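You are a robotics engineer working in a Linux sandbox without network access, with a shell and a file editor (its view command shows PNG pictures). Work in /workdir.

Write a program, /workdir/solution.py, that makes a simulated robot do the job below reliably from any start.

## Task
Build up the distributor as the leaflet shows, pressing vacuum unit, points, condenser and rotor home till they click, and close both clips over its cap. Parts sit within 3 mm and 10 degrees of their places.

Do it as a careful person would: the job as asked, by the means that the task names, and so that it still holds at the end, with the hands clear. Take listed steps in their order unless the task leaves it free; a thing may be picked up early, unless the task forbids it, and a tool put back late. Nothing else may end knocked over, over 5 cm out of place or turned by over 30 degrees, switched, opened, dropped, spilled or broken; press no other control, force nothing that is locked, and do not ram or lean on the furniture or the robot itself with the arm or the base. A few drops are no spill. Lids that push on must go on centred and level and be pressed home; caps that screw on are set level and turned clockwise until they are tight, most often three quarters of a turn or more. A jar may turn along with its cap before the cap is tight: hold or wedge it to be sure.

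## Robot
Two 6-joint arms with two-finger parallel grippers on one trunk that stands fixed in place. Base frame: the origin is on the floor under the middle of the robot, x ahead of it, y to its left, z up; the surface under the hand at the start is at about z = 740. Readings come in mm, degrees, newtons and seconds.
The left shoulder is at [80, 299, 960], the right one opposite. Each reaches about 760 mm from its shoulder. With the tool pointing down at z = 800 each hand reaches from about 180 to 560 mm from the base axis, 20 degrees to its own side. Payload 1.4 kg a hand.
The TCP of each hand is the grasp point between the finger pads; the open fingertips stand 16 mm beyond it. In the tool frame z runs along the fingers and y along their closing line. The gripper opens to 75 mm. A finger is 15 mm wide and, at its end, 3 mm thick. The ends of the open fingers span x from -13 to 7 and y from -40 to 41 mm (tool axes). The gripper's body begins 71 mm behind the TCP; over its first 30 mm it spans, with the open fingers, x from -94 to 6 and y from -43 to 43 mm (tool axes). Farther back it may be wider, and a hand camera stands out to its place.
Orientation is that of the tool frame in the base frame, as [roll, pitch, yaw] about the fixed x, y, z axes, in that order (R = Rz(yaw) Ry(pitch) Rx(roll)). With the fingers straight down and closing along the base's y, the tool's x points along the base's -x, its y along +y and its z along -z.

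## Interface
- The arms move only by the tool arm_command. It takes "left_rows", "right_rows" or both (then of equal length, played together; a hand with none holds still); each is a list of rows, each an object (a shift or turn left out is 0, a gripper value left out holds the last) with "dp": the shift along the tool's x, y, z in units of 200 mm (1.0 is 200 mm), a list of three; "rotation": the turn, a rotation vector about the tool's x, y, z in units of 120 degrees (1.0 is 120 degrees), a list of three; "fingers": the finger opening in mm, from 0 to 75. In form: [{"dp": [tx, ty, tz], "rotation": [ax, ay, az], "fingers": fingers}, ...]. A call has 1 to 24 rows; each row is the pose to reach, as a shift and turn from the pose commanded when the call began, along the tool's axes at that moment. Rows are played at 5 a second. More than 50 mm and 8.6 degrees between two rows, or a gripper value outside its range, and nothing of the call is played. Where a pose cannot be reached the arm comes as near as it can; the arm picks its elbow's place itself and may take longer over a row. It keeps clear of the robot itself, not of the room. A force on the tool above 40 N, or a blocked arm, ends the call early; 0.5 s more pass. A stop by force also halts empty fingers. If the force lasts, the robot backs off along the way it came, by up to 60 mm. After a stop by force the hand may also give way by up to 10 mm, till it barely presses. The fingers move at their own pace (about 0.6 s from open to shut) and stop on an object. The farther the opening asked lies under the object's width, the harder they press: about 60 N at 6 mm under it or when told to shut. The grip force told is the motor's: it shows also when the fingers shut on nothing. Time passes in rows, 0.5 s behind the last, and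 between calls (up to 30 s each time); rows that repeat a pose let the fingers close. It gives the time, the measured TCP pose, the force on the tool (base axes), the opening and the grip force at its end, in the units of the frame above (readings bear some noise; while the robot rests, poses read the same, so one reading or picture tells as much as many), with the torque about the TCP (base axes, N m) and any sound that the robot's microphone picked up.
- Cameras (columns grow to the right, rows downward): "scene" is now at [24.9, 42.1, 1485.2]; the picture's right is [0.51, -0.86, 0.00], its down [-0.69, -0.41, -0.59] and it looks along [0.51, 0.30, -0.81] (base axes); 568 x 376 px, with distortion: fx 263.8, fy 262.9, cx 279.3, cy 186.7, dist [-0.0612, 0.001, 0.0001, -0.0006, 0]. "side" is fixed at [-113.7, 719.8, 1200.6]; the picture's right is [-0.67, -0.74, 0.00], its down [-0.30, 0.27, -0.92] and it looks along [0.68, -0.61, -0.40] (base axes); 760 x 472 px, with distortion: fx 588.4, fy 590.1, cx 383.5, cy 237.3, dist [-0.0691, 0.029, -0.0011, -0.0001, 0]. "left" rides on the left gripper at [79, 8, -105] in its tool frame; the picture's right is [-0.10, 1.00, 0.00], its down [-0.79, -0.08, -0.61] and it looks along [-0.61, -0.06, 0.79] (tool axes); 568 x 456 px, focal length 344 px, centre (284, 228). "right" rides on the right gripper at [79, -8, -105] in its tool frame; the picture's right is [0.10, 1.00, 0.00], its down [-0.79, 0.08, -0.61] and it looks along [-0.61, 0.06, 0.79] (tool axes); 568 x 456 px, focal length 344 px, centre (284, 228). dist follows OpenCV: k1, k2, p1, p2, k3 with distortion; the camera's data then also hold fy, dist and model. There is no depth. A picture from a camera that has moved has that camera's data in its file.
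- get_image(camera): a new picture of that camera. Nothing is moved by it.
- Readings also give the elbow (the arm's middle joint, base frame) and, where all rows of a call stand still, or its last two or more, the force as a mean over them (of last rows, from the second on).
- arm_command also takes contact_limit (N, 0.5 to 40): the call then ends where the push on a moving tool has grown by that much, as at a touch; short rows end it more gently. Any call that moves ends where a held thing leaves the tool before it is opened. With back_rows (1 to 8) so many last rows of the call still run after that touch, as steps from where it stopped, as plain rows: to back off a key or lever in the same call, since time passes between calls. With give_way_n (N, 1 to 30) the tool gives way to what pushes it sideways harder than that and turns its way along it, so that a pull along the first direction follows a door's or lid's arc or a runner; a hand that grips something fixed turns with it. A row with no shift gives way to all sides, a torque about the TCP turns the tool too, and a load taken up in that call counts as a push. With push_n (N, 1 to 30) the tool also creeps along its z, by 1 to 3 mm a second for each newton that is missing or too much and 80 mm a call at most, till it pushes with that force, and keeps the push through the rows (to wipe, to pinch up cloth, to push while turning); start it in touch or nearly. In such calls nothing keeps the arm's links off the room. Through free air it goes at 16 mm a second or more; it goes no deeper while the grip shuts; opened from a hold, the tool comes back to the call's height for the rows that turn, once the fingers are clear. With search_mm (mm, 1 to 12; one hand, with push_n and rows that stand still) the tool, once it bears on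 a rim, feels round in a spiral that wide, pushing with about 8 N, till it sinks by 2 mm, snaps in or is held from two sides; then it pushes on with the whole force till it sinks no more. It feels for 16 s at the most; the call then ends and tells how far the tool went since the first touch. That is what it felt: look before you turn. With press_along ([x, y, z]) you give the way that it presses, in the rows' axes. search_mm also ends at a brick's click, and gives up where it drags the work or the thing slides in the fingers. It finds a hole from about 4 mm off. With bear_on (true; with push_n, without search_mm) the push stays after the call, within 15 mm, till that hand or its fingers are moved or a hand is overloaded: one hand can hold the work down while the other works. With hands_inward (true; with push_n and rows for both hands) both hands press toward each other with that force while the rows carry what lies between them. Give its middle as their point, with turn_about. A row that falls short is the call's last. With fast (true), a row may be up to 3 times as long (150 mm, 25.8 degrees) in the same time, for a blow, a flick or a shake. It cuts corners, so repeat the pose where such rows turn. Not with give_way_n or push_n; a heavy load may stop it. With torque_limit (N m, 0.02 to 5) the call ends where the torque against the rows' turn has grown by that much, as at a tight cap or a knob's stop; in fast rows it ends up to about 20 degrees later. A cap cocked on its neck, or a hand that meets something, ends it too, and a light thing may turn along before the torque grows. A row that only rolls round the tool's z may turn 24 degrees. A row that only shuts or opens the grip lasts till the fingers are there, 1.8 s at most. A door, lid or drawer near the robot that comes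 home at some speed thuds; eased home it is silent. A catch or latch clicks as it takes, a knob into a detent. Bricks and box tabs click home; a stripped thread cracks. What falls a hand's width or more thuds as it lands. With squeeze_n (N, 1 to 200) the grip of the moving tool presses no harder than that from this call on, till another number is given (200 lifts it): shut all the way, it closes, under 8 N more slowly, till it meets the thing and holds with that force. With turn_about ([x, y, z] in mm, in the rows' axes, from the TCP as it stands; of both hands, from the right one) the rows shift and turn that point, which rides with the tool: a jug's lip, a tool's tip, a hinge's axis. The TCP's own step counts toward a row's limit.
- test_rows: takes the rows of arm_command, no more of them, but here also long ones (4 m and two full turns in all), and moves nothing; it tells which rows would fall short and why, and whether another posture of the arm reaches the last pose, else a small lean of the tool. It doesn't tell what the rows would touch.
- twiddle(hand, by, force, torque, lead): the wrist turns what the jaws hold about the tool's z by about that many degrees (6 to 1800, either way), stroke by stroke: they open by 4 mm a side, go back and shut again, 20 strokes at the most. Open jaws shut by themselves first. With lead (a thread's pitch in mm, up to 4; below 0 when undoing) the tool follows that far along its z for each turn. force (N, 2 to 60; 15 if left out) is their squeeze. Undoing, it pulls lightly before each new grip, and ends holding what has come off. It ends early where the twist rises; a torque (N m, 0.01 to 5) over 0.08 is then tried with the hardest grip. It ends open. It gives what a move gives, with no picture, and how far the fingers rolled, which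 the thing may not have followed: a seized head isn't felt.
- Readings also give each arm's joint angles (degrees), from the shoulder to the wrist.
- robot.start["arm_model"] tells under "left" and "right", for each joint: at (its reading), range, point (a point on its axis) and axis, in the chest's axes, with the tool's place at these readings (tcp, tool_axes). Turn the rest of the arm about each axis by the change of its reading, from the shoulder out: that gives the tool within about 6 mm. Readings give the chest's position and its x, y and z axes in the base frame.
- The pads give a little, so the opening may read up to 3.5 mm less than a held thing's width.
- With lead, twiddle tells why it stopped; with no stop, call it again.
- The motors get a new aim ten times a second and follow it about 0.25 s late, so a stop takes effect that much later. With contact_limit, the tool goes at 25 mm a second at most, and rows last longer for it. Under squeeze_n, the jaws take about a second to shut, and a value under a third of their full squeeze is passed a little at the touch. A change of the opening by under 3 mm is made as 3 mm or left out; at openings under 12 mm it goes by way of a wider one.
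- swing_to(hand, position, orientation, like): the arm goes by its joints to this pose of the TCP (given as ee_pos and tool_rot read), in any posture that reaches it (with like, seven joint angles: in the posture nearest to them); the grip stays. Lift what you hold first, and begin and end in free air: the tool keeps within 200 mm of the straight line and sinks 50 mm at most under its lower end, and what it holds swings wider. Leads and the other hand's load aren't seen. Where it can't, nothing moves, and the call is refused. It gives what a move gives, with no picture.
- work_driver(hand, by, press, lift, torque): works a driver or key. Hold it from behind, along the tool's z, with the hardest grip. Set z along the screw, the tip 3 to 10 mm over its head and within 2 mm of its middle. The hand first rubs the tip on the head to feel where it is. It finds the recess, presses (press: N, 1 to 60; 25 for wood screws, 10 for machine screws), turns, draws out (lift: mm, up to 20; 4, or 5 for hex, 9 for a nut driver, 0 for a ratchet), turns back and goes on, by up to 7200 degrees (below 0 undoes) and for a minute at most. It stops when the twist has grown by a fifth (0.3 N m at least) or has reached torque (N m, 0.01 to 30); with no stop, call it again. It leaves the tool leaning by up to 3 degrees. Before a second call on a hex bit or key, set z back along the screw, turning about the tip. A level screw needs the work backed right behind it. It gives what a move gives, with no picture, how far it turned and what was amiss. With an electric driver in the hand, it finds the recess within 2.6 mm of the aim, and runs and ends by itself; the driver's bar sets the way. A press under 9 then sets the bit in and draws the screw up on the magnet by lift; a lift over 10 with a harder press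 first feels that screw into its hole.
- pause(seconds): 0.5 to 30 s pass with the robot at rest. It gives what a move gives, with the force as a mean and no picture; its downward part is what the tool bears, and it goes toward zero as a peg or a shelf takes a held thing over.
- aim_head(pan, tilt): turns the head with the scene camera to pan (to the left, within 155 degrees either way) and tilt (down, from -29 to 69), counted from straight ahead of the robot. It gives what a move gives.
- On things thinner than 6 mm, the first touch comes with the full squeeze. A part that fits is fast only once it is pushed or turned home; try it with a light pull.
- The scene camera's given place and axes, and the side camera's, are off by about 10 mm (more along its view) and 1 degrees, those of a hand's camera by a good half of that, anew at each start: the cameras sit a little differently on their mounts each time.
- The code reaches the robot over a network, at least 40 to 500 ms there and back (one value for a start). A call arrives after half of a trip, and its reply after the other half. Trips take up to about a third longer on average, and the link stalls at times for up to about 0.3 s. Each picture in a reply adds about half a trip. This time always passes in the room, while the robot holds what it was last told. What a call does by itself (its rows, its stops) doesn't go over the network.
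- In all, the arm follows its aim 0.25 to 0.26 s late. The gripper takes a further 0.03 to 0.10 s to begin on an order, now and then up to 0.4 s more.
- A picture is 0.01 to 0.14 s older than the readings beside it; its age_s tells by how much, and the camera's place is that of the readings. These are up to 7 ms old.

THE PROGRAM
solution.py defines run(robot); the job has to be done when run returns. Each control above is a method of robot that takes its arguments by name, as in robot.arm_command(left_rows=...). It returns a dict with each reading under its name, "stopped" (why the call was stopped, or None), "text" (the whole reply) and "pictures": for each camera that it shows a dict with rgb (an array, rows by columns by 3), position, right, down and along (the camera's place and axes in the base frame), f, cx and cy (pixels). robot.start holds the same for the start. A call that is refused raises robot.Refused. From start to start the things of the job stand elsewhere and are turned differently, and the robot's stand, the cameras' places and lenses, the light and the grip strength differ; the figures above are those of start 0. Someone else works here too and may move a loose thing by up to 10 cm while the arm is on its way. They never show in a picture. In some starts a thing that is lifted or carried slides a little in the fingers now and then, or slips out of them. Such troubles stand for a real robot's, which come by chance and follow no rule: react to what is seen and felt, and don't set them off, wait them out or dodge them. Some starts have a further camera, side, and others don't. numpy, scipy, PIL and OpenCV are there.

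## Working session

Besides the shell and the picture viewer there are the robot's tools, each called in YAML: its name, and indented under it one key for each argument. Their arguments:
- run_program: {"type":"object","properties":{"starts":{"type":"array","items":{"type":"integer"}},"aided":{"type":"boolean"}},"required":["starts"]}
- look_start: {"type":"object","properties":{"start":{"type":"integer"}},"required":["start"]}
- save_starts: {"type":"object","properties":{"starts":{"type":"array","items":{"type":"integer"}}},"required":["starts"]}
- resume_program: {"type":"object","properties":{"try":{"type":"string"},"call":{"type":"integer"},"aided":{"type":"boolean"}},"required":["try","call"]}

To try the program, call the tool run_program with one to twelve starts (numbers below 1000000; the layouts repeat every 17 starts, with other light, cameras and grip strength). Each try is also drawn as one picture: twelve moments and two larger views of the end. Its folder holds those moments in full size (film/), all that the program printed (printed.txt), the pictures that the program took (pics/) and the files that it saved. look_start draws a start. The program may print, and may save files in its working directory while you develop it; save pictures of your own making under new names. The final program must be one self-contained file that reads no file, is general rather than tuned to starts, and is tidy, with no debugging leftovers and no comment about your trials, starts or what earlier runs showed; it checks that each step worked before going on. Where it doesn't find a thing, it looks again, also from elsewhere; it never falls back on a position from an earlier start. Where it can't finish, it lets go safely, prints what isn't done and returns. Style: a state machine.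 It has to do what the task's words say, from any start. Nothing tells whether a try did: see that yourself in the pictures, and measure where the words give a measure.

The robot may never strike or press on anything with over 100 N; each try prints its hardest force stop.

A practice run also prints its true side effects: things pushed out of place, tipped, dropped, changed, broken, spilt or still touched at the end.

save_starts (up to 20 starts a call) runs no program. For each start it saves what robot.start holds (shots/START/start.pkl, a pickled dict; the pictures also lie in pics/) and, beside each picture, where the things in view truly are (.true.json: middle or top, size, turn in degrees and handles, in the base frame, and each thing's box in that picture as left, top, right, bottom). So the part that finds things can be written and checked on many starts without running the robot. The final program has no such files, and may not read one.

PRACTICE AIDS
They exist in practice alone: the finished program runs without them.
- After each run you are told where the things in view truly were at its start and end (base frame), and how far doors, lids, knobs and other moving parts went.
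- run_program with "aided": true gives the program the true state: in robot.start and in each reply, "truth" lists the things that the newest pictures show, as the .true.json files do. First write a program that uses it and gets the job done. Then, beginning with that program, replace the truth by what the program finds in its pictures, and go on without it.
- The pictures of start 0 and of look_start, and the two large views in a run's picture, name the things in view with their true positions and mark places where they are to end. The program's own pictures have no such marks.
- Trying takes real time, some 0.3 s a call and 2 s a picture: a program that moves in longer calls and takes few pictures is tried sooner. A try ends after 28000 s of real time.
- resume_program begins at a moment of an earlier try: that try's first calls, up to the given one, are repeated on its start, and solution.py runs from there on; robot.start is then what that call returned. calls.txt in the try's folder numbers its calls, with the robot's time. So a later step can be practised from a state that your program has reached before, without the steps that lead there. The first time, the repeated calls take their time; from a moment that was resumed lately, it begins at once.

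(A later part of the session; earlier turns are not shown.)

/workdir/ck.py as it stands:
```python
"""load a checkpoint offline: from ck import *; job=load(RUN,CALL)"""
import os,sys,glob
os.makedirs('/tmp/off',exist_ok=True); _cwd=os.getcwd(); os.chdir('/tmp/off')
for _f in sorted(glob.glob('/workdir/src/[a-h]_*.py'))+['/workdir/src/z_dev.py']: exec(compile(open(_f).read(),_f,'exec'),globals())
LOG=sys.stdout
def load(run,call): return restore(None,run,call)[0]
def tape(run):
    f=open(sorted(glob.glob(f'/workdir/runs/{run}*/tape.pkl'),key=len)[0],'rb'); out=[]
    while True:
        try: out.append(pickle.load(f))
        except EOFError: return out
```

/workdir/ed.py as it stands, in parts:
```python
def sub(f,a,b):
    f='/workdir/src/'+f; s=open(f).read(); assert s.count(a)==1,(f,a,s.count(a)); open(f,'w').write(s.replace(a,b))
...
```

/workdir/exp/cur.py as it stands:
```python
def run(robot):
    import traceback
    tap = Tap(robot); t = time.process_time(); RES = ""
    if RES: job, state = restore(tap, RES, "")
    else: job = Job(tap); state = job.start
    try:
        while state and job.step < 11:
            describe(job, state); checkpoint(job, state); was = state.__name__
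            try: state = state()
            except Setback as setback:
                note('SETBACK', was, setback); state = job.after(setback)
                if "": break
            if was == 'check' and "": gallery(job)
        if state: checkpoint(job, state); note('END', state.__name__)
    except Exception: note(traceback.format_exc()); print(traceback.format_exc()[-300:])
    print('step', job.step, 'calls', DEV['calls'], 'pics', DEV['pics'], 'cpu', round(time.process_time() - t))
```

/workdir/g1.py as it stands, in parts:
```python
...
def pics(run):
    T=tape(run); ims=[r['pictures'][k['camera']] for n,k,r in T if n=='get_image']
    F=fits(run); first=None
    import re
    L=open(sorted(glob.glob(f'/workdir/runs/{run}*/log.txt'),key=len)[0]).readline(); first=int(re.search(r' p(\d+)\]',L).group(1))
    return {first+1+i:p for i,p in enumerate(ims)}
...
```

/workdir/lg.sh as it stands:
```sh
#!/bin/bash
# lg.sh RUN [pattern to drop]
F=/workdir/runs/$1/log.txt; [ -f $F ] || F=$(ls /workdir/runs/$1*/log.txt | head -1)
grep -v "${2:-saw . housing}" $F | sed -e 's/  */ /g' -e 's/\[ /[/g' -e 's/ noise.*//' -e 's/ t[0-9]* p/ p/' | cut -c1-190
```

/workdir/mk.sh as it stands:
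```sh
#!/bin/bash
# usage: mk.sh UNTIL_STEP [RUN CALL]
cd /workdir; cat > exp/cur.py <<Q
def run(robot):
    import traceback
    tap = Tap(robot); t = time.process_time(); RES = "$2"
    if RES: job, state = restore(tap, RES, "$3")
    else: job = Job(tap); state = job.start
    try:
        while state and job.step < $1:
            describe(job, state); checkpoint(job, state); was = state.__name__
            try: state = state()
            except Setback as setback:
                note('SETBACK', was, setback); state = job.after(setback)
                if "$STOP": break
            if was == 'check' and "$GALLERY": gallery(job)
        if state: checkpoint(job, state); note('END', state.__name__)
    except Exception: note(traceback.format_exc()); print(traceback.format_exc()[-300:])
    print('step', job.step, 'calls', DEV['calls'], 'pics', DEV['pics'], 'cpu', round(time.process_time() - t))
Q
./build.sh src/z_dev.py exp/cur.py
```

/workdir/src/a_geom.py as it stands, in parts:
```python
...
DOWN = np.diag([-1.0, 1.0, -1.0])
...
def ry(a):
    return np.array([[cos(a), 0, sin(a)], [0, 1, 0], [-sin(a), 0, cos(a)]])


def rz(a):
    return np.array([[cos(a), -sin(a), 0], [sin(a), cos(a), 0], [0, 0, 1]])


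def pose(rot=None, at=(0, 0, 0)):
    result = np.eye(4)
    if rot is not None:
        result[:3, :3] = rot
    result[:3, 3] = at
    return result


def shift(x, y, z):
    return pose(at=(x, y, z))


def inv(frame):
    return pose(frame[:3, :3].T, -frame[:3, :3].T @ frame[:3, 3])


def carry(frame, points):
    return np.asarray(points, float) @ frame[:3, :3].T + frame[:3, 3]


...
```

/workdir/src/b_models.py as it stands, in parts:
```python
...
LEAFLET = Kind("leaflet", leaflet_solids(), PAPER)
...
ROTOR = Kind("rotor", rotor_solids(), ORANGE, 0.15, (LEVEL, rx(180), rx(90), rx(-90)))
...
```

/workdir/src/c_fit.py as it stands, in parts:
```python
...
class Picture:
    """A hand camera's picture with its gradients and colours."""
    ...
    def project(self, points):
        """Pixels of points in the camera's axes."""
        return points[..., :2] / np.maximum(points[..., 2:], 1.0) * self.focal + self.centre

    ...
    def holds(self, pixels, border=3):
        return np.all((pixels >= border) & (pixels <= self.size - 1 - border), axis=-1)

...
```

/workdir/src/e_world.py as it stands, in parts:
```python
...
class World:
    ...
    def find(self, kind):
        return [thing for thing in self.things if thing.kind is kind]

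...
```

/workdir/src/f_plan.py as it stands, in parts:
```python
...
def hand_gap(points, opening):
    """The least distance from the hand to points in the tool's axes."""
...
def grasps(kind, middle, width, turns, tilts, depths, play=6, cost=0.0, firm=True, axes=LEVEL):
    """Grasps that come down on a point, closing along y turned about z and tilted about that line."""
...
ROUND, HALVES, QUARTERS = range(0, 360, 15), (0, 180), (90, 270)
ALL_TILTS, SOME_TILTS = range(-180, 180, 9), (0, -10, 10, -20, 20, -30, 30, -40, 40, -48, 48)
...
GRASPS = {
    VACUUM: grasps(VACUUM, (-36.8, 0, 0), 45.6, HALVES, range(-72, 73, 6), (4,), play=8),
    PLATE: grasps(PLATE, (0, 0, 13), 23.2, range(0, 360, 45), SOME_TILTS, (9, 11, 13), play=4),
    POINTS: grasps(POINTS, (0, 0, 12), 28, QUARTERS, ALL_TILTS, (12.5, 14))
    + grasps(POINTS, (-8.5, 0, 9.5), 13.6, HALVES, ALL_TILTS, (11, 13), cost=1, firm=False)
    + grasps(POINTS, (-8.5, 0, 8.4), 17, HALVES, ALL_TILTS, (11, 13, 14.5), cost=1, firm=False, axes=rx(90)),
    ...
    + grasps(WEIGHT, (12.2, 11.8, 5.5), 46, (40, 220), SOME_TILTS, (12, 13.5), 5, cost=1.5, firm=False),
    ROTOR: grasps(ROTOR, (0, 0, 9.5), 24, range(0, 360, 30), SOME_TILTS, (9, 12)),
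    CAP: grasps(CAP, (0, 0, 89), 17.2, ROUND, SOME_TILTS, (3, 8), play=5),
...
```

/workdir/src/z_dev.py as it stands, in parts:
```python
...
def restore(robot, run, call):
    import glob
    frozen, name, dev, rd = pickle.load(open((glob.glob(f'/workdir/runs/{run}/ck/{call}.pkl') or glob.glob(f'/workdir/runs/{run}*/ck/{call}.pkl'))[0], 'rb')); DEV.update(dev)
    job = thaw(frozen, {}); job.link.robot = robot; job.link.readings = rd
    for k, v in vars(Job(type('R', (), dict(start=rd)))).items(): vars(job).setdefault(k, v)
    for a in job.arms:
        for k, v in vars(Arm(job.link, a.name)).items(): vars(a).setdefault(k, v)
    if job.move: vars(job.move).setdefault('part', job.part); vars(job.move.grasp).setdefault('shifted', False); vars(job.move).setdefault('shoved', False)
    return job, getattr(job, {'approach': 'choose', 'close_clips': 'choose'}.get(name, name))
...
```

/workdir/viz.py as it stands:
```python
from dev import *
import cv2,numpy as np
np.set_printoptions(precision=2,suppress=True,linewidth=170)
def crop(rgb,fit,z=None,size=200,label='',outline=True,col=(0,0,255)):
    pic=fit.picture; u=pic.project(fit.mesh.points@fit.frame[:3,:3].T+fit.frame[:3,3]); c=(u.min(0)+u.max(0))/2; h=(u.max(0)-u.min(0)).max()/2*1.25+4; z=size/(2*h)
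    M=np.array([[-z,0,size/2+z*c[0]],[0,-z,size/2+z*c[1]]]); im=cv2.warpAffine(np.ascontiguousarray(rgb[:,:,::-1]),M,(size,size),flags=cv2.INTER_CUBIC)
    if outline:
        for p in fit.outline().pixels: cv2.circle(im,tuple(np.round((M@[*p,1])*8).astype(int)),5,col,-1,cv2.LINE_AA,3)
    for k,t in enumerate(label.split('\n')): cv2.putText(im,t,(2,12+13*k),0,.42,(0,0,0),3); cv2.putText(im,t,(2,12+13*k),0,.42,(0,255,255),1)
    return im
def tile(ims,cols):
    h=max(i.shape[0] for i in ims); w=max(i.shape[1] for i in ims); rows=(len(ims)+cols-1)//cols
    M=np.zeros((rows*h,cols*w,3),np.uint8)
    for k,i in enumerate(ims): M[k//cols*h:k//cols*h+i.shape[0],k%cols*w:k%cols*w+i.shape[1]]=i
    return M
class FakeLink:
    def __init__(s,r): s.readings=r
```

```bash
cd /workdir && cat > t40.py <<'E'
from ck import *
kind=ROTOR
for turn in range(0,360,10):
    out=[]
    for tilt in (0,-20,20,-40,40):
      for depth in (9,12):
        tool = pose(rz(turn) @ ry(tilt) @ DOWN, (0,0,9.5)) @ shift(-2, 0, -depth)
        points = carry(inv(tool), kind.cloud)
        beside = points[np.abs(points[:, 1]) > 12.5]
        out.append(f"{hand_gap(points,36):4.1f}/{hand_gap(beside,24) if len(beside) else 99:4.1f}")
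    print(turn,' '.join(out))
E
python3 t40.py; ./lg.sh 037_start2 | grep -n -A28 "approach rotor" | cut -c1-170 | tail -60
```

```text
0  6.0/99.0  6.0/99.0  6.0/99.0  6.0/99.0  6.0/99.0  6.0/99.0  6.0/99.0  6.0/99.0  6.0/99.0  6.0/99.0
10  6.0/99.0  6.0/99.0  6.0/99.0  6.0/99.0  6.0/99.0  6.0/99.0  6.0/99.0  6.0/99.0  6.0/99.0  6.0/99.0
20  3.6/-1.2  4.5/-0.6  5.6/ 2.5  6.1/ 4.5  2.3/-3.0  2.3/-2.6  6.1/ 4.4  6.1/ 5.7  2.3/-3.7  2.3/-3.7
30 -0.2/-2.3  1.3/-2.2  2.4/-1.8  3.3/-1.1 -1.6/-3.4 -1.6/-2.8  3.8/-1.0  4.5/ 0.0 -1.6/-4.1 -1.6/-3.6
40 -2.4/-2.4 -1.2/-2.0 -1.0/-2.0  0.3/-1.6 -2.9/-3.4 -2.6/-2.8  0.6/-1.7  1.6/-1.3 -3.8/-3.9 -3.0/-3.5
50 -2.5/-2.6 -2.2/-2.3 -1.9/-2.3 -1.8/-2.1 -3.2/-3.1 -3.0/-2.7 -1.8/-2.1 -0.9/-1.9 -3.8/-3.7 -3.2/-3.3
60 -2.6/-2.5 -2.4/-2.4 -2.3/-2.4 -2.0/-2.1 -3.0/-2.8 -2.7/-2.5 -2.1/-2.2 -1.7/-2.1 -3.3/-3.3 -3.2/-2.8
70 -2.5/-2.5 -2.3/-2.3 -2.3/-2.5 -2.0/-2.1 -2.7/-2.8 -2.4/-2.4 -2.2/-2.4 -2.0/-2.0 -3.1/-3.1 -2.5/-2.8
80 -2.5/-2.5 -2.2/-2.1 -2.5/-2.3 -2.2/-2.1 -2.6/-2.8 -2.3/-2.2 -2.5/-2.2 -2.1/-2.1 -2.9/-3.0 -2.3/-2.4
90 -2.5/-2.6 -2.3/-2.3 -2.5/-2.4 -2.3/-2.3 -2.5/-2.6 -2.3/-2.3 -2.3/-2.6 -2.3/-2.3 -2.6/-2.5 -2.3/-2.3
100 -2.5/-2.6 -2.3/-2.1 -2.6/-2.6 -2.3/-2.5 -2.5/-2.3 -2.1/-2.0 -2.9/-2.5 -2.3/-2.5 -2.4/-2.4 -2.1/-1.9
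110 -2.2/-2.3 -1.7/-2.3 -2.3/-2.4 -2.3/-2.3 -2.1/-1.9 -1.7/-1.9 -2.9/-2.9 -2.5/-2.5 -2.0/-1.9 -1.5/-1.9
120 -2.0/-2.2 -2.0/-2.0 -2.5/-2.7 -2.3/-2.2 -1.7/-2.0 -1.4/-1.9 -2.6/-3.0 -2.6/-2.6 -1.7/-2.0 -1.1/-1.8
130  0.7/-1.9  0.7/-1.8 -1.0/-2.1 -1.0/-2.1  1.0/-1.8  1.0/-1.8 -2.8/-2.8 -2.2/-2.5  0.1/-1.5  0.1/-1.5
140  3.4/-0.7  3.4/-0.7  1.5/-1.6  1.5/-1.6  3.3/ 0.2  3.3/ 0.2 -0.3/-2.5 -0.3/-2.5  2.6/-0.6  2.7/-0.6
150  6.0/ 2.5  6.0/ 2.5  4.5/ 0.6  4.5/ 0.6  6.0/ 2.3  6.0/ 2.3  2.4/-2.0  2.4/-2.0  5.1/ 1.2  5.5/ 1.3
160  6.1/ 9.1  6.1/ 9.1  6.1/ 6.6  6.1/ 6.6  6.1/ 9.0  6.1/ 9.0  5.5/ 2.1  5.5/ 2.1  6.1/ 6.9  6.1/ 8.4
170  6.0/99.0  6.0/99.0  6.0/99.0  6.0/99.0  6.0/99.0  6.0/99.0  6.0/99.0  6.0/99.0  6.0/99.0  6.0/99.0
180  6.0/99.0  6.0/99.0  6.0/99.0  6.0/99.0  6.0/99.0  6.0/99.0  6.0/99.0  6.0/99.0  6.0/99.0  6.0/99.0
190  6.0/99.0  6.0/99.0  6.0/99.0  6.0/99.0  6.0/99.0  6.0/99.0  6.0/99.0  6.0/99.0  6.0/99.0  6.0/99.0
200  6.1/ 9.4  6.1/ 9.4  6.1/ 6.9  6.1/ 6.9  6.1/ 9.5  6.1/ 9.5  5.4/ 2.0  5.4/ 2.0  6.1/ 7.7  6.1/ 8.5
210  6.0/ 2.6  6.0/ 2.6  4.5/ 0.8  4.5/ 0.8  6.0/ 3.0  6.0/ 3.0  2.2/-1.4  2.2/-1.4  5.2/ 2.1  5.5/ 2.3
220  3.4/-0.8  3.4/-0.8  1.8/-1.5  1.8/-1.5  3.3/-0.9  3.3/-0.9 -0.8/-2.5 -0.8/-2.4  2.8/-0.9  2.8/-0.9
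230  0.4/-2.1  0.4/-2.1 -1.2/-2.1 -1.2/-2.1  0.7/-1.7  0.7/-1.7 -2.8/-2.7 -2.6/-2.7  0.3/-1.6  0.4/-1.3
240 -1.9/-2.5 -1.9/-2.1 -2.3/-2.5 -2.3/-2.1 -1.7/-2.4 -1.5/-2.1 -2.7/-2.8 -2.4/-2.5 -1.6/-2.2 -1.3/-1.8
250 -2.5/-2.5 -2.1/-2.1 -2.6/-2.5 -2.4/-2.2 -2.2/-2.5 -2.0/-2.1 -2.8/-2.9 -2.4/-2.3 -2.2/-2.3 -1.8/-2.0
260 -2.5/-2.4 -2.2/-2.1 -2.6/-2.8 -2.3/-2.2 -2.5/-2.3 -2.2/-2.0 -2.6/-3.0 -2.3/-2.4 -2.5/-2.2 -2.1/-2.0
270 -2.5/-2.6 -2.3/-2.3 -2.5/-2.6 -2.3/-2.3 -2.5/-2.6 -2.3/-2.3 -2.6/-2.5 -2.3/-2.3 -2.3/-2.6 -2.3/-2.3
280 -2.5/-2.6 -2.3/-2.2 -2.5/-2.4 -2.1/-2.0 -2.6/-2.6 -2.3/-2.5 -2.4/-2.4 -2.1/-2.0 -2.9/-2.5 -2.3/-2.5
290 -2.5/-2.4 -2.3/-2.3 -2.3/-2.3 -2.0/-2.2 -2.8/-2.9 -2.5/-2.3 -2.1/-2.3 -2.0/-1.9 -3.2/-2.9 -2.5/-2.5
300 -2.6/-2.6 -2.4/-2.1 -2.3/-2.1 -1.9/-2.0 -3.1/-3.0 -2.7/-2.6 -2.0/-2.0 -1.5/-1.9 -3.5/-3.3 -3.2/-3.0
310 -2.5/-2.5 -2.4/-2.3 -2.1/-2.1 -1.7/-2.1 -3.2/-3.1 -3.0/-2.6 -1.6/-2.1 -1.0/-1.7 -3.2/-3.5 -3.2/-3.5
320 -2.3/-2.6 -1.7/-2.2 -0.6/-2.1  0.3/-1.8 -2.9/-3.2 -2.8/-3.0  0.6/-1.8  1.7/-1.3 -3.8/-3.8 -3.0/-3.4
330 -0.2/-2.4  0.8/-2.0  2.5/-2.0  3.3/-0.9 -1.6/-3.3 -1.6/-3.1  3.6/-0.9  4.6/ 0.1 -1.6/-4.0 -1.6/-3.9
340  3.5/-0.9  4.5/-0.4  5.6/ 2.3  6.1/ 4.0  2.3/-3.0  2.3/-2.6  6.1/ 4.2  6.1/ 5.4  2.3/-3.7  2.3/-3.7
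350  6.0/99.0  6.0/99.0  6.0/99.0  6.0/99.0  6.0/99.0  6.0/99.0  6.0/99.0  6.0/99.0  6.0/99.0  6.0/99.0
457:[416 p95] STATE approach rotor right tilt 0/0 w24 cost 0.0 final True firm True shoved False from [314.19 -115.81 748.95] to [460.22 -71.57 858.18]
458-[419 p96] saw r rotor 0.64 0.71 1.00 at [314.29 -115.17 748.98] miss [0. 0. 0.33 0.01 -0.02 0. ]
459-[419 p96] STATE grip 
460-[420 p96] glide [-0.8 -0.5 -1.3] lag [0.3 0.3 0.4 -0.4 -0.2 0. ]
461-[421 p97] saw r rotor 0.63 0.68 1.00 at [314.23 -115.11 749.03] miss [-0.03 -0.39 0.37 -0.06 -0.05 -0.23]
462-[422 p97] glide [0.4 0.2 0.9] lag [0.2 0.4 0.7 -0.8 0.2 0.3]
463-[423 p97] glide [0.1 0.5 0.1] lag [-0.3 0.4 0.5 -0.5 -0.2 0.4]
464-[425 p97] glide [-0.8 -1. -1.6] lag [-0.2 -0.9 -0.3 0.4 -0.2 0.1]
465-[427 p98] held rotor 0.45 0.44 0.86 vs prior [0. -0. 0. 0. 0. 0.] open 23.2
466-[427 p98] STATE convey 
467-[427 p98] STATE line_up rotor right tilt 6/6 w24 cost 0.0 final True firm True shoved False from [314.23 -115.11 749.03] to [460.21 -71.56 858.16]
468-[429 p99] held rotor 0.42 0.51 0.87 vs prior [-0.54 0.03 0.14 -0.42 6.62 -1.01] open 23.2
469-[429 p99] saw r plate 0.65 0.44 0.26 at [456.07 -71.58 822.79] miss [-0.26 0.51 -0.28 0.04 0.06 0.02]
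470-[429 p99] saw r shaft 0.56 0.86 0.55 at [459.95 -71.57 820.95] miss [0.5 -0.78 0.06 0.07 0.04 0.09]
471-[429 p99] SIGHT miss [-2.03 0.84 34.65] rot [-3.3 6. 0.9] F [-0.5 0. 0.2] truth [([465.0, -83.0, 901.0], -68.0, 0)]
472-[430 p99] glide [0.7 -0.2 -2.5] lag [0.5 0.2 0.3 -0.1 0.7 0.7]
473-[431 p100] held rotor 0.44 0.48 0.86 vs prior [0.11 -0.05 -0.11 0.12 0.15 1.32] open 23.0
474-[431 p100] saw r plate 0.61 0.57 0.29 at [456.07 -71.58 822.77] miss [-0.17 0.24 -0.25 0.03 0.02 -0.01]
475-[431 p100] saw r shaft 0.57 0.86 0.52 at [459.95 -71.57 820.99] miss [0.34 -0.37 0.13 0.09 0.04 0.18]
476-[431 p100] SIGHT miss [1.48 -1.63 14.88] rot [3.1 -5.4 -2.2] F [0.2 -0.2 1.1] truth [([468.0, -84.0, 883.0], -68.0, 6)]
477-[431 p100] STATE insert 
478-[432 p100] glide [-2.2 -1.2 -1. ] lag [-0.4 0.5 -0.3 -0.1 -0.6 -0.3]
479-[433 p100] glide [-1.1 -0.3 0.9] lag [-0.4 0.7 -0.2 -0.1 -0.6 -0.4]
480-[434 p100] glide [-0.7 -0.1 1.4] lag [-0.3 0.7 -0.1 -0.2 -0.6 -0.3]
481-[435 p100] glide [-0.7 -0.5 1.2] lag [-0.3 0.6 -0. -0.3 -0.4 -0.3]
482-[436 p100] glide [-0.4 -0.2 0.9] lag [-0.3 0.5 0.1 -0.5 -0.4 -0.3]
483-[437 p100] glide [0. -0.1 0.9] lag [-0.3 0.8 0.1 -0.1 -0.4 -0.2]
484-[438 p100] wiggle [0.1 -0.1 3.9] -> [0.3 -1.1 1.7] F [-0.3 0.2 0.2]
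485-[439 p101] held rotor 0.44 0.48 0.86 vs prior [0.12 -0.1 -0.05 -0.15 0.26 1.39] open 23.0
```

```bash
cd /workdir && ls; ls shots/3/pics; ls runs | tail -20; python3 - <<'E'
import json
d=json.load(open('shots/3/pics/000_scene.true.json')) if __import__('os').path.exists('shots/3/pics/000_scene.true.json') else None
print(json.dumps(d)[:3500])
E
```

```text
__pycache__
ba.py
ba0.pkl
ba1.pkl
build.sh
ck.py
crops.py
dev.py
ed.py
exp
fing.pkl
fm.py
g1.py
house.pkl
house2.pkl
kfit.py
kin0.py
lag.py
lg.sh
maps.py
mdl.py
mk.sh
mont.py
p1.py
parts0.pkl
parts1.pkl
pics
plot.py
runs
sfm.py
shade.py
shots
sim.py
solution.py
src
src_bak1
src_bak2
start0
t1.py
t10.py
t11.py
t12.py
t13.py
t14.py
t15.py
t16.py
t17.py
t18.py
t19.py
t2.py
t20.py
t21.py
t22.py
t23.py
t24.py
t25.py
t26.py
t27.py
t28.py
t29.py
t3.py
t30.py
t31.py
t4.py
t40.py
t5.py
t6.py
t7.py
t8.py
t9.py
tab.py
v
viz.py
000_left.json
000_left.png
000_left.true.json
000_right.json
000_right.png
000_right.true.json
000_scene.json
000_scene.png
000_scene.true.json
000_side.json
000_side.png
000_side.true.json
035_start6
035_start7
035_start8
036_start10
036_start11
036_start12
036_start13
036_start14
036_start15
036_start16
036_start4
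036_start9
037_start0
037_start1
037_start10
037_start2
037_start4
037_start6
038_start0
039_start1
{"time_s": 0.0, "things": [{"name": "breaker plate", "centre": [328.0, -244.0, 749.0], "size": [82.0, 74.0, 18.0], "yaw": 73.0, "tilt": 0, "foot_top_z": [740.0, 758.0], "box": [225, 247, 257, 277]}, {"name": "distributor shaft", "centre": [381.0, -463.0, 762.0], "size": [70.0, 70.0, 94.0], "yaw": -88.0, "tilt": 65, "foot_top_z": [710.0, 814.0], "box": [271, 189, 297, 212]}, {"name": "advance weight", "centre": [552.0, -394.0, 744.0], "size": [32.0, 37.0, 9.0], "yaw": -153.0, "tilt": 0, "foot_top_z": [740.0, 749.0], "box": [225, 178, 233, 188]}, {"name": "advance weight", "centre": [418.0, -291.0, 744.0], "size": [32.0, 37.0, 9.0], "yaw": 76.0, "tilt": 0, "foot_top_z": [740.0, 749.0], "box": [225, 224, 240, 234]}, {"name": "distributor cap", "centre": [221.0, -477.0, 790.0], "size": [106.0, 99.0, 100.0], "yaw": -105.0, "tilt": 0, "foot_top_z": [740.0, 840.0], "box": [309, 205, 333, 248]}, {"name": "vacuum unit", "centre": [496.0, -79.0, 763.0], "size": [45.0, 45.0, 63.0], "yaw": -117.0, "tilt": 90, "foot_top_z": [740.0, 785.0], "box": [141, 245, 160, 268]}, {"name": "breaker points", "centre": [724.0, -183.0, 747.0], "size": [14.0, 28.0, 17.0], "yaw": -75.0, "tilt": 90, "foot_top_z": [740.0, 754.0], "box": [137, 186, 148, 195]}, {"name": "condenser", "centre": [694.0, -261.0, 748.0], "size": [16.0, 24.0, 17.0], "yaw": -20.0, "tilt": 0, "foot_top_z": [740.0, 757.0], "box": [165, 178, 174, 186]}, {"name": "rotor", "centre": [276.0, -608.0, 749.0], "size": [42.0, 24.0, 18.0], "yaw": -27.0, "tilt": 0, "foot_top_z": [740.0, 758.0]}, {"name": "right spring clip", "centre": [429.0, -367.0, 812.0], "moves": "turns", "axis": [0.71, -0.71, 0.0], "pivot": [447.0, -349.0, 806.0], "now":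 75.0, "shut_open": [0.0, 75.0], "box": [238, 194, 255, 201]}, {"name": "left spring clip", "centre": [544.0, -252.0, 812.0], "moves": "turns", "axis": [-0.71, 0.71, 0.0], "pivot": [526.0, -270.0, 806.0], "now": 75.0, "shut_open": [0.0, 75.0], "box": [182, 194, 200, 201]}, {"name": "distributor leaflet", "centre": [641.0, -517.0, 873.0], "size": [420.0, 193.0, 265.0], "yaw": -135.0, "tilt": 0, "foot_top_z": [740.0, 1005.0], "box": [163, 76, 304, 172]}]}
```

```bash
cd /workdir && ls v pics | head -60; python3 - <<'E'
from ck import *
os.chdir('/workdir')
# find pictures in which the leaflet is well seen
for run in ('037_start2','037_start10'):
    T=tape(run); print(run,len(T))
E
ls start0/pics; cat start0/pics/000_scene.true.json 2>/dev/null | head -c 600
```

```text
pics:

v:
a.png
b.png
037_start2 511
037_start10 1019
000_left.json
000_left.png
000_right.json
000_right.png
000_scene.json
000_scene.png
000_side.json
000_side.png
```

```bash
cd /workdir && cat > t41.py <<'E'
from g1 import *
import sys
# rectify the leaflet from the survey pictures that show most of it
outs=[]
for run in sys.argv[1:]:
    calls=sorted(int(c[:-4]) for c in os.listdir(f'runs/{run}/ck')); job=load(run,calls[1]); L=job.world.find(LEAFLET)[0]
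    T=tape(run); best=[]
    for n,k,r in T:
        if n!='get_image': continue
        p=r['pictures'][k['camera']]; pic=Picture(p)
        ys,zs=np.meshgrid(np.linspace(230,-230,920),np.linspace(310,-10,640)); P=np.stack([0*ys,ys,zs],-1)@ry(27).T
        S=carry(inv(pic.frame)@L.frame,P); U=pic.project(S); ok=pic.holds(U)&(S[...,2]>30)
        best.append((ok.mean(),len(best),U.astype(np.float32),p['rgb'],ok)); best=sorted(best,key=lambda b:-b[0])[:1]+[(0,0,0,0,0)]*0
    m,_,U,rgb,ok=best[0]; print(run,m); outs.append(cv2.remap(np.ascontiguousarray(rgb[:,:,::-1]),U[...,0],U[...,1],cv2.INTER_CUBIC)*ok[...,None].astype(np.uint8))
cv2.imwrite('v/a.png',np.hstack(outs))
E
python3 t41.py 037_start2 037_start10
```

```text
037_start2 0.9329466711956522
037_start10 1.0
```

View /workdir/v/a.png

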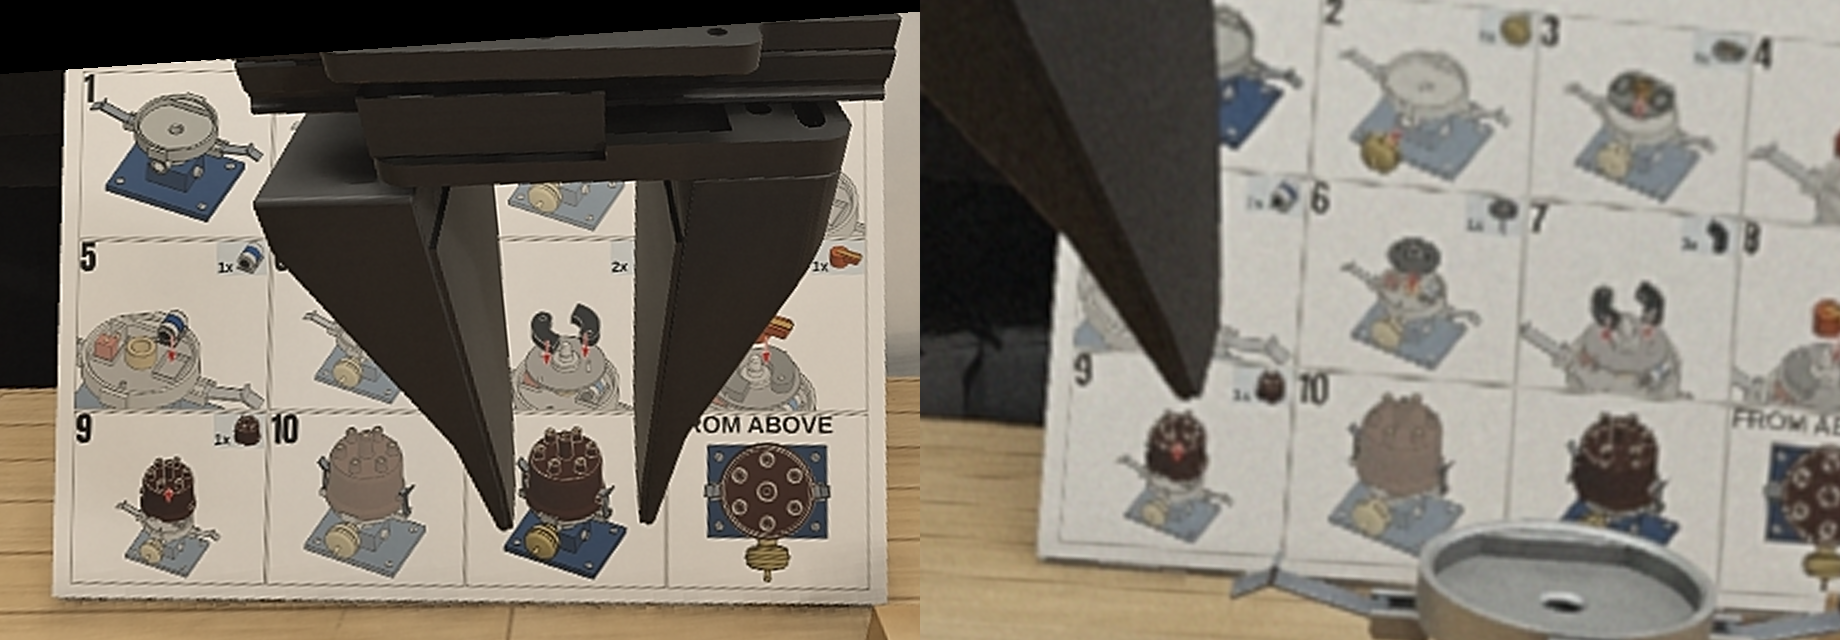

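```bash
cd /workdir && cat > t41.py <<'E'
from g1 import *
import sys
best=[]
for run in [d[5:] for d in sorted(glob.glob('runs/03[567]_start*'))]:
    calls=sorted(int(c[:-4]) for c in os.listdir(f'runs/{run}/ck')); job=load(run,calls[1]); L=job.world.find(LEAFLET)[0]
    T=tape(run)
    for n,k,r in T:
        if n!='get_image': continue
        p=r['pictures'][k['camera']]; pic=Picture(p)
        ys,zs=np.meshgrid(np.linspace(-70,-230,480),np.linspace(220,70,450)); P=np.stack([0*ys,ys,zs],-1)@ry(27).T
        S=carry(inv(pic.frame)@L.frame,P); U=pic.project(S); ok=pic.holds(U)&(S[...,2]>30)
        if ok.mean()>.8:
            U=U.astype(np.float32); im=cv2.remap(np.ascontiguousarray(p['rgb'][:,:,::-1]),U[...,0],U[...,1],cv2.INTER_CUBIC)
            white=(im.min(2)>130).mean(); best.append((white/S[...,2].mean()*(white>.55),im))
    best=sorted(best,key=lambda b:-b[0])[:6]; del T
cv2.imwrite('v/a.png',tile([b[1] for b in best],3))
E
python3 t41.py
```

```text
Traceback (most recent call last):
  File "/workdir/t41.py", line 5, in <module>
    calls=sorted(int(c[:-4]) for c in os.listdir(f'runs/{run}/ck')); job=load(run,calls[1]); L=job.world.find(LEAFLET)[0]
                                                                                  ~~~~~^^^
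IndexError: list index out of range
```

View /workdir/v/a.png

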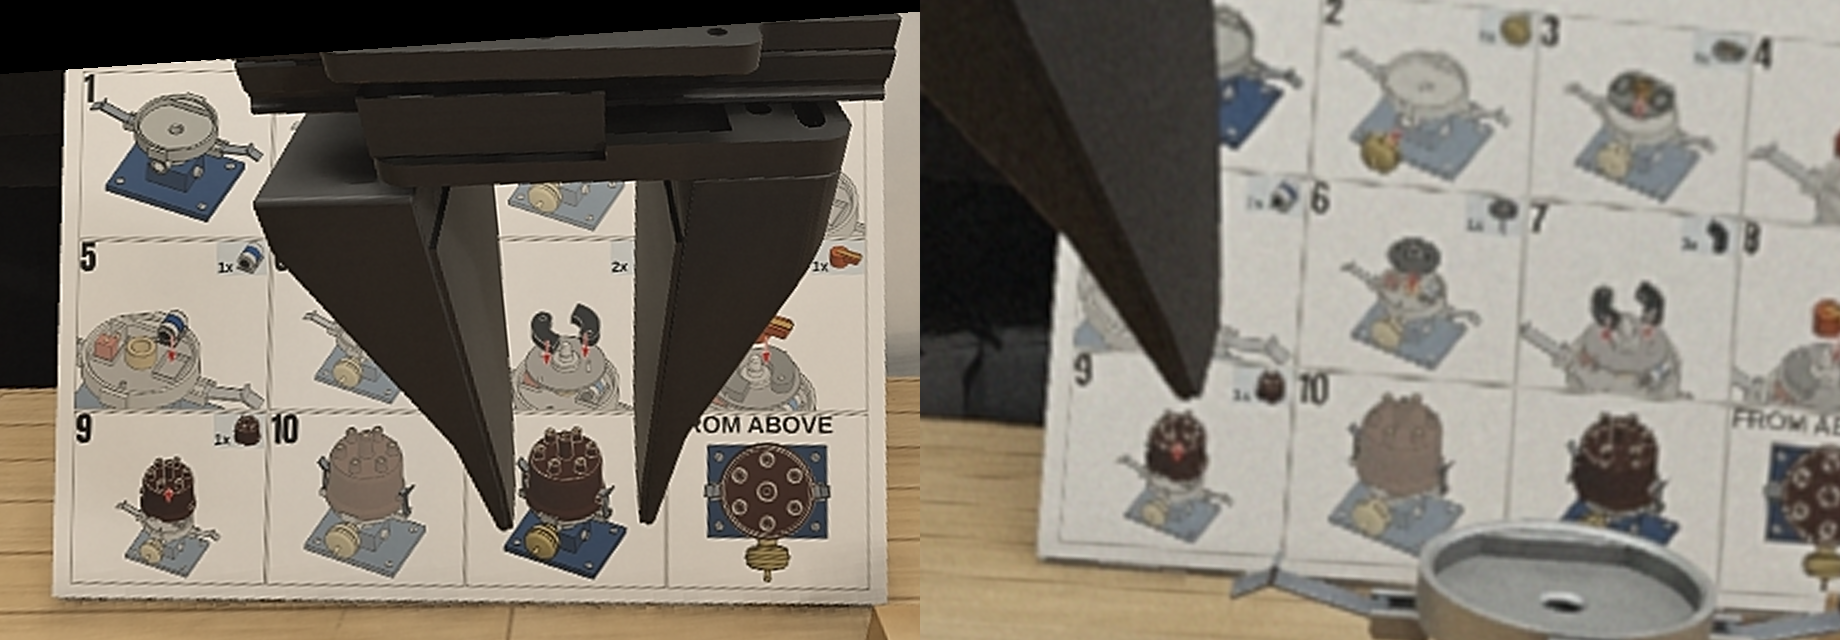

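```bash
cd /workdir && sed -i 's/job=load(run,calls\[1\])/job=load(run,calls[min(1,len(calls)-1)])/' t41.py && python3 t41.py && echo ok
```

```text
ok
```

View /workdir/v/a.png

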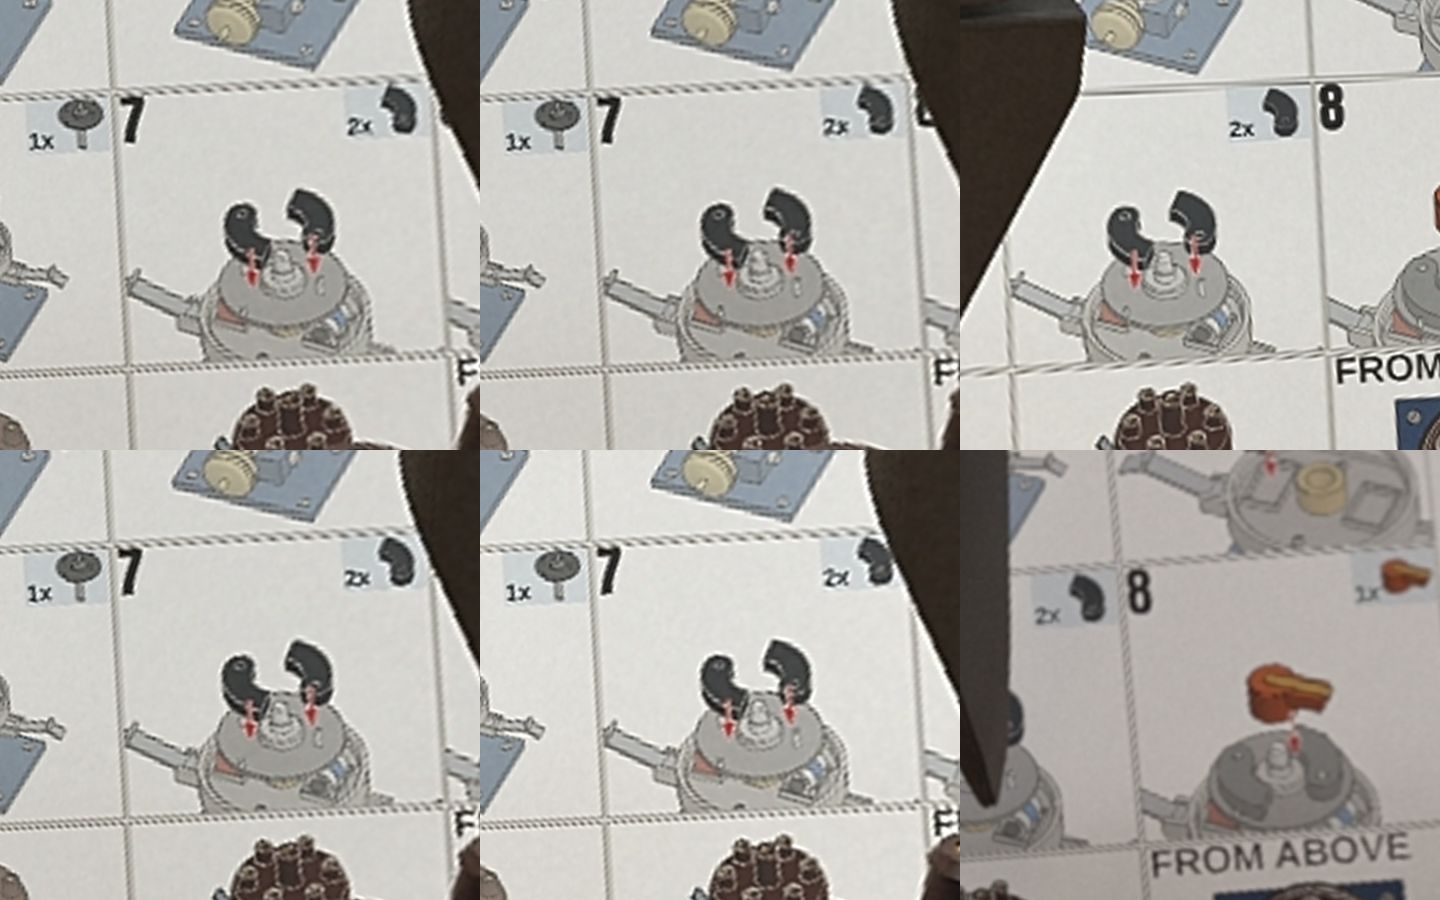

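```bash
cd /workdir && python3 - <<'E'
from ed import *
sub('src/f_plan.py','''    ROTOR: grasps(ROTOR, (0, 0, 9.5), 24, range(0, 360, 30), SOME_TILTS, (9, 12)),''',
'''    ROTOR: grasps(ROTOR, (0, 0, 9.5), 24, (0, -10, 10, -20, 20, 180, 170, 190, 160, 200), SOME_TILTS, (9, 12))
    + grasps(ROTOR, (7.8, 0, 12), 40, QUARTERS, SOME_TILTS, (9, 12), cost=2, firm=False),''')
E
cat ed.py; (OMP_NUM_THREADS=1 timeout 560 python3 sim.py 14 1 4 6 7 > /tmp/s1.txt 2>&1 &  OMP_NUM_THREADS=1 timeout 560 python3 sim.py 3 9 12 15 0 > /tmp/s2.txt 2>&1; wait); cat /tmp/s1.txt /tmp/s2.txt
```

```text
def sub(f,a,b):
    f='/workdir/src/'+f; s=open(f).read(); assert s.count(a)==1,(f,a,s.count(a)); open(f,'w').write(s.replace(a,b))
def between(f,a,b,new):
    f='/workdir/src/'+f; s=open(f).read(); assert s.count(a)==1,(a,s.count(a)); i=s.index(a); j=s.index(b,i+1) if b else len(s); open(f,'w').write(s[:i]+new+s[j:])
14 212s vacu:R25/24(2) plat:R40/40> plat:R-0/-0(0) poin:R-18/48> poin:R-0/-0(0) cond:R-0/-0(0) shaf:R-21/-20> shaf:R-45/20(4) shaf:R-0/0(0) weig:R10/10(1) weig:R-10/-10> weig:R10/10(2) FAIL no way was found to seat the rotor
1 68s poin:L36/-30> vacu:L15/18(2) plat:L-17/-17*> plat:L0/0(0) poin:L0/0(0) cond:L9/9(1) shaf:L45/-20(5) shaf:L10/10(1) weig:L20/20(3) weig:R-21/-21*> weig:L-0/0(1) roto:L20/20(1) cap:R-0/-0> cap:L-10/-10(1)
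4 14s vacu:L25/24(2) plat:L-0/0(1) poin:L27/-39> poin:L9/9(1) cond:L-0/-0> cond:R9/9(1) shaf:R-44/20(5) shaf:L-10/-10(1) weig:R20/20(2) weig:R20/20(2) roto:R-0/-0> roto:L20/20(1) cap:R30/30(6)
6 15s vacu:L31/30(3) plat:L-0/-0(0) poin:L45/-21r2> poin:L0/-0(0) cond:L0/-0(0) shaf:R-11/-11> shaf:L45/-20(5) shaf:L10/10(1) weig:L10/10(2) weig:L10/10(2) roto:L20/20r4(4) cap:L-10/-10(2)
7 17s vacu:L24/24(2) plat:L0/0(1) poin:L9/9> poin:L27/-39> poin:L0/0(0) cond:L20/20> cond:L0/0(0) shaf:L25/-40r6(7) shaf:L10/10(1) weig:L10/10(1) weig:R10/10> weig:L20/20(2) roto:L31/31*> roto:L0/0(0) cap:R40/40> cap:L-10/-10(1)
3 232s vacu:R23/24(2) plat:R-10/-10(1) poin:R45/45*> poin:R27/-39> poin:R-0/-0(0) cond:R45/45*> cond:R0/-0(0) cap:R-0/-0> shaf:R45/-20(4) shaf:R-0/0(0) weig:R10/10> weig:R0/-0(1) weig:R41/41*r5> weig:R0/-0(1) roto:R-10/-10> roto:R-0/-0(0) cap:R0/-0(0)
9 19s vacu:L21/24(2) plat:L-28/28*r2> plat:L-0/-0(0) poin:L45/45> poin:L0/0> poin:L27/-39> poin:L0/-0(0) cond:L9/9(1) shaf:L-10/-10(1) shaf:L10/10(1) weig:L20/20(4) weig:L10/10(1) roto:R20/20> roto:L-10/-10(0) cap:L-0/0(2)
12 17s shaf:L16/15> vacu:L15/18(2) plat:L10/10(1) poin:L36/36> poin:L27/-39> poin:R-0/0(0) cond:L18/18(2) shaf:R35/-30(5) shaf:R0/-0(0) weig:R0/-0(5) weig:R10/10(1) roto:R-10/-10> roto:R0/0(0) cap:R-0/-0(0)
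15 19s shaf:L27/25> vacu:L22/24(2) plat:L10/10(0) poin:L0/0> poin:L27/-39> poin:L0/-0(0) cond:L9/9(1) shaf:L45/-20(5) shaf:L10/10(1) weig:L0/0(1) weig:R-0/-0> weig:L20/20(2) roto:R10/10> roto:L10/10(0) cap:R-0/-0> cap:L0/0(0)
0 55s shaf:L-6/-5> vacu:L20/24(2) plat:L10/10(0) poin:L27/-39> poin:L-0/0(0) cond:L0/0(0) shaf:L18/-50(6) shaf:L10/10(1) weig:L20/20(3) weig:L24/24*r3> weig:L20/20(3) roto:R7/-7*> roto:L-0/0(0) cap:L-10/-10(3)Traceback (most recent call last):
  File "<stdin>", line 2, in <module>
  File "/workdir/ed.py", line 2, in sub
    f='/workdir/src/'+f; s=open(f).read(); assert s.count(a)==1,(f,a,s.count(a)); open(f,'w').write(s.replace(a,b))
                           ~~~~^^^
FileNotFoundError: [Errno 2] No such file or directory: '/workdir/src/src/f_plan.py'
```

```bash
cd /workdir && python3 - <<'E'
from ed import *
sub('f_plan.py','''    ROTOR: grasps(ROTOR, (0, 0, 9.5), 24, range(0, 360, 30), SOME_TILTS, (9, 12)),''',
'''    ROTOR: grasps(ROTOR, (0, 0, 9.5), 24, (0, -10, 10, -20, 20, 180, 170, 190, 160, 200), SOME_TILTS, (9, 12))
    + grasps(ROTOR, (9, 0, 12), 41, QUARTERS, SOME_TILTS, (9, 12), cost=2, firm=False),''')
E
cat > t42.py <<'E'
from ck import *
print(len(GRASPS[ROTOR]), sum(not g.firm for g in GRASPS[ROTOR]), {k.name:len(v) for k,v in GRASPS.items()})
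E
python3 t42.py
(OMP_NUM_THREADS=1 timeout 560 python3 -m cProfile -o /tmp/p14.prof sim.py 14 > /tmp/s1.txt 2>&1 &  OMP_NUM_THREADS=1 timeout 560 python3 sim.py 1 4 6 7 9 12 15 0 > /tmp/s2.txt 2>&1; wait); cat /tmp/s1.txt /tmp/s2.txt; python3 -c "
import pstats; pstats.Stats('/tmp/p14.prof').sort_stats('cumtime').print_stats(22)" | tail -28 | cut -c1-150
```

```text
181 0 {'vacuum unit': 50, 'plate': 65, 'points': 560, 'condenser': 204, 'shaft': 577, 'weight': 188, 'rotor': 181, 'cap': 438}
14 92s vacu:R25/24(2) plat:R40/40> plat:R-0/-0(0) poin:R-18/48> poin:R-0/-0(0) cond:R-0/-0(0) shaf:R-21/-20> shaf:R-45/20(4) shaf:R-0/0(0) weig:R10/10(1) weig:R-10/-10> weig:R10/10(2) roto:R-40/-40*> roto:R-0/-0(0) cap:R-0/0(0)
1 63s poin:L36/-30> vacu:L15/18(2) plat:L-17/-17*> plat:L0/0(0) poin:L0/0(0) cond:L9/9(1) shaf:L45/-20(5) shaf:L10/10(1) weig:L20/20(3) weig:R-21/-21*> weig:L-0/0(1) roto:L20/20(1) cap:R-0/-0> cap:L-10/-10(1)
4 13s vacu:L25/24(2) plat:L-0/0(1) poin:L27/-39> poin:L9/9(1) cond:L-0/-0> cond:R9/9(1) shaf:R-44/20(5) shaf:L-10/-10(1) weig:R20/20(2) weig:R20/20(2) roto:R-10/-10(1) cap:R30/30(6)
6 14s vacu:L31/30(3) plat:L-0/-0(0) poin:L45/-21r2> poin:L0/-0(0) cond:L0/-0(0) shaf:R-11/-11> shaf:L45/-20(5) shaf:L10/10(1) weig:L10/10(2) weig:L10/10(2) roto:L20/20(2) cap:L-10/-10(2)
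7 20s vacu:L24/24(2) plat:L0/0(1) poin:L9/9> poin:L27/-39> poin:L0/0(0) cond:L20/20> cond:L0/0(0) shaf:L25/-40r6(7) shaf:L10/10(1) weig:L10/10(1) weig:R10/10> weig:L20/20(2) roto:L31/31*> roto:L0/0(0) cap:R40/40> cap:L-10/-10(1)
9 17s vacu:L21/24(2) plat:L-28/28*r2> plat:L-0/-0(0) poin:L45/45> poin:L0/0> poin:L27/-39> poin:L0/-0(0) cond:L9/9(1) shaf:L-10/-10(1) shaf:L10/10(1) weig:L20/20(4) weig:L10/10(1) roto:R40/40(5) cap:L-0/0(2)
12 15s shaf:L16/15> vacu:L15/18(2) plat:L10/10(1) poin:L36/36> poin:L27/-39> poin:R-0/0(0) cond:L18/18(2) shaf:R35/-30(5) shaf:R0/-0(0) weig:R0/-0(5) weig:R10/10(1) roto:R40/40(5) cap:R-0/-0(0)
15 19s shaf:L27/25> vacu:L22/24(2) plat:L10/10(0) poin:L0/0> poin:L27/-39> poin:L0/-0(0) cond:L9/9(1) shaf:L45/-20(5) shaf:L10/10(1) weig:L0/0(1) weig:R-0/-0> weig:L20/20(2) roto:R10/10> roto:L0/0(0) cap:R-0/-0> cap:L0/0(0)
0 50s shaf:L-6/-5> vacu:L20/24(2) plat:L10/10(0) poin:L27/-39> poin:L-0/0(0) cond:L0/0(0) shaf:L18/-50(6) shaf:L10/10(1) weig:L20/20(3) weig:L24/24*r3> weig:L20/20(3) roto:L0/0(3) cap:L-10/-10(3)
   Ordered by: cumulative time
   List reduced from 2369 to 22 due to restriction <22>

   ncalls  tottime  percall  cumtime  percall filename:lineno(function)
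    388/1    0.003    0.000   93.926   93.926 {built-in method builtins.exec}
        1    0.001    0.001   93.926   93.926 sim.py:1(<module>)
       16    0.001    0.000   91.860    5.741 /workdir/src/h_job.py:108(choose)
       47    0.001    0.000   78.297    1.666 /workdir/src/f_plan.py:284(picks)
       72    0.076    0.001   78.234    1.087 /workdir/src/f_plan.py:286(roomy)
       15    0.003    0.000   69.658    4.644 /workdir/src/h_job.py:68(rescue)
    15731    0.187    0.000   64.776    0.004 /workdir/src/f_plan.py:262(room)
    32998    0.811    0.000   64.373    0.002 /workdir/src/f_plan.py:46(things_gap)
   526634   11.956    0.000   59.599    0.000 /workdir/src/f_plan.py:17(hand_gap)
  1623714   16.421    0.000   34.532    0.000 /workdir/src/f_plan.py:13(box_gap)
       15    0.000    0.000   22.200    1.480 /workdir/src/h_job.py:60(best_move)
       16    0.002    0.000   21.439    1.340 /workdir/src/f_plan.py:414(plan)
      939    0.373    0.000   18.540    0.020 /workdir/src/f_plan.py:250(reachable)
  5242922   16.026    0.000   16.026    0.000 {method 'reduce' of 'numpy.ufunc' objects}
   119287    0.261    0.000   15.319    0.000 /workdir/src/f_plan.py:239(awkwardness)
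   149126    0.969    0.000   13.653    0.000 /workdir/src/d_arm.py:153(joints_for)
       41    0.482    0.012   10.716    0.261 /workdir/src/f_plan.py:310(seatings)
    60725    0.034    0.000    7.330    0.000 /workdir/src/f_plan.py:299(<genexpr>)
    69750    2.248    0.000    7.296    0.000 /workdir/src/f_plan.py:134(skewed)
       16    0.007    0.000    6.646    0.415 /workdir/src/f_plan.py:408(seat_is_open)
  1313555    5.944    0.000    6.273    0.000 /workdir/src/a_geom.py:56(carry)
```

```bash
cd /workdir && python3 - <<'E'
from ed import *
sub('f_plan.py','''SOME_TILTS, (9, 12))
    + grasps(ROTOR, (9, 0, 12), 41, QUARTERS, SOME_TILTS, (9, 12), cost=2, firm=False),''','''SOME_TILTS, (9, 12)),''')
E
./mk.sh 11 && df -h /workdir | tail -1 && du -sh runs
```

```text
/dev/vda        252G  3.8G   78G   5% /
2.3G	runs
```

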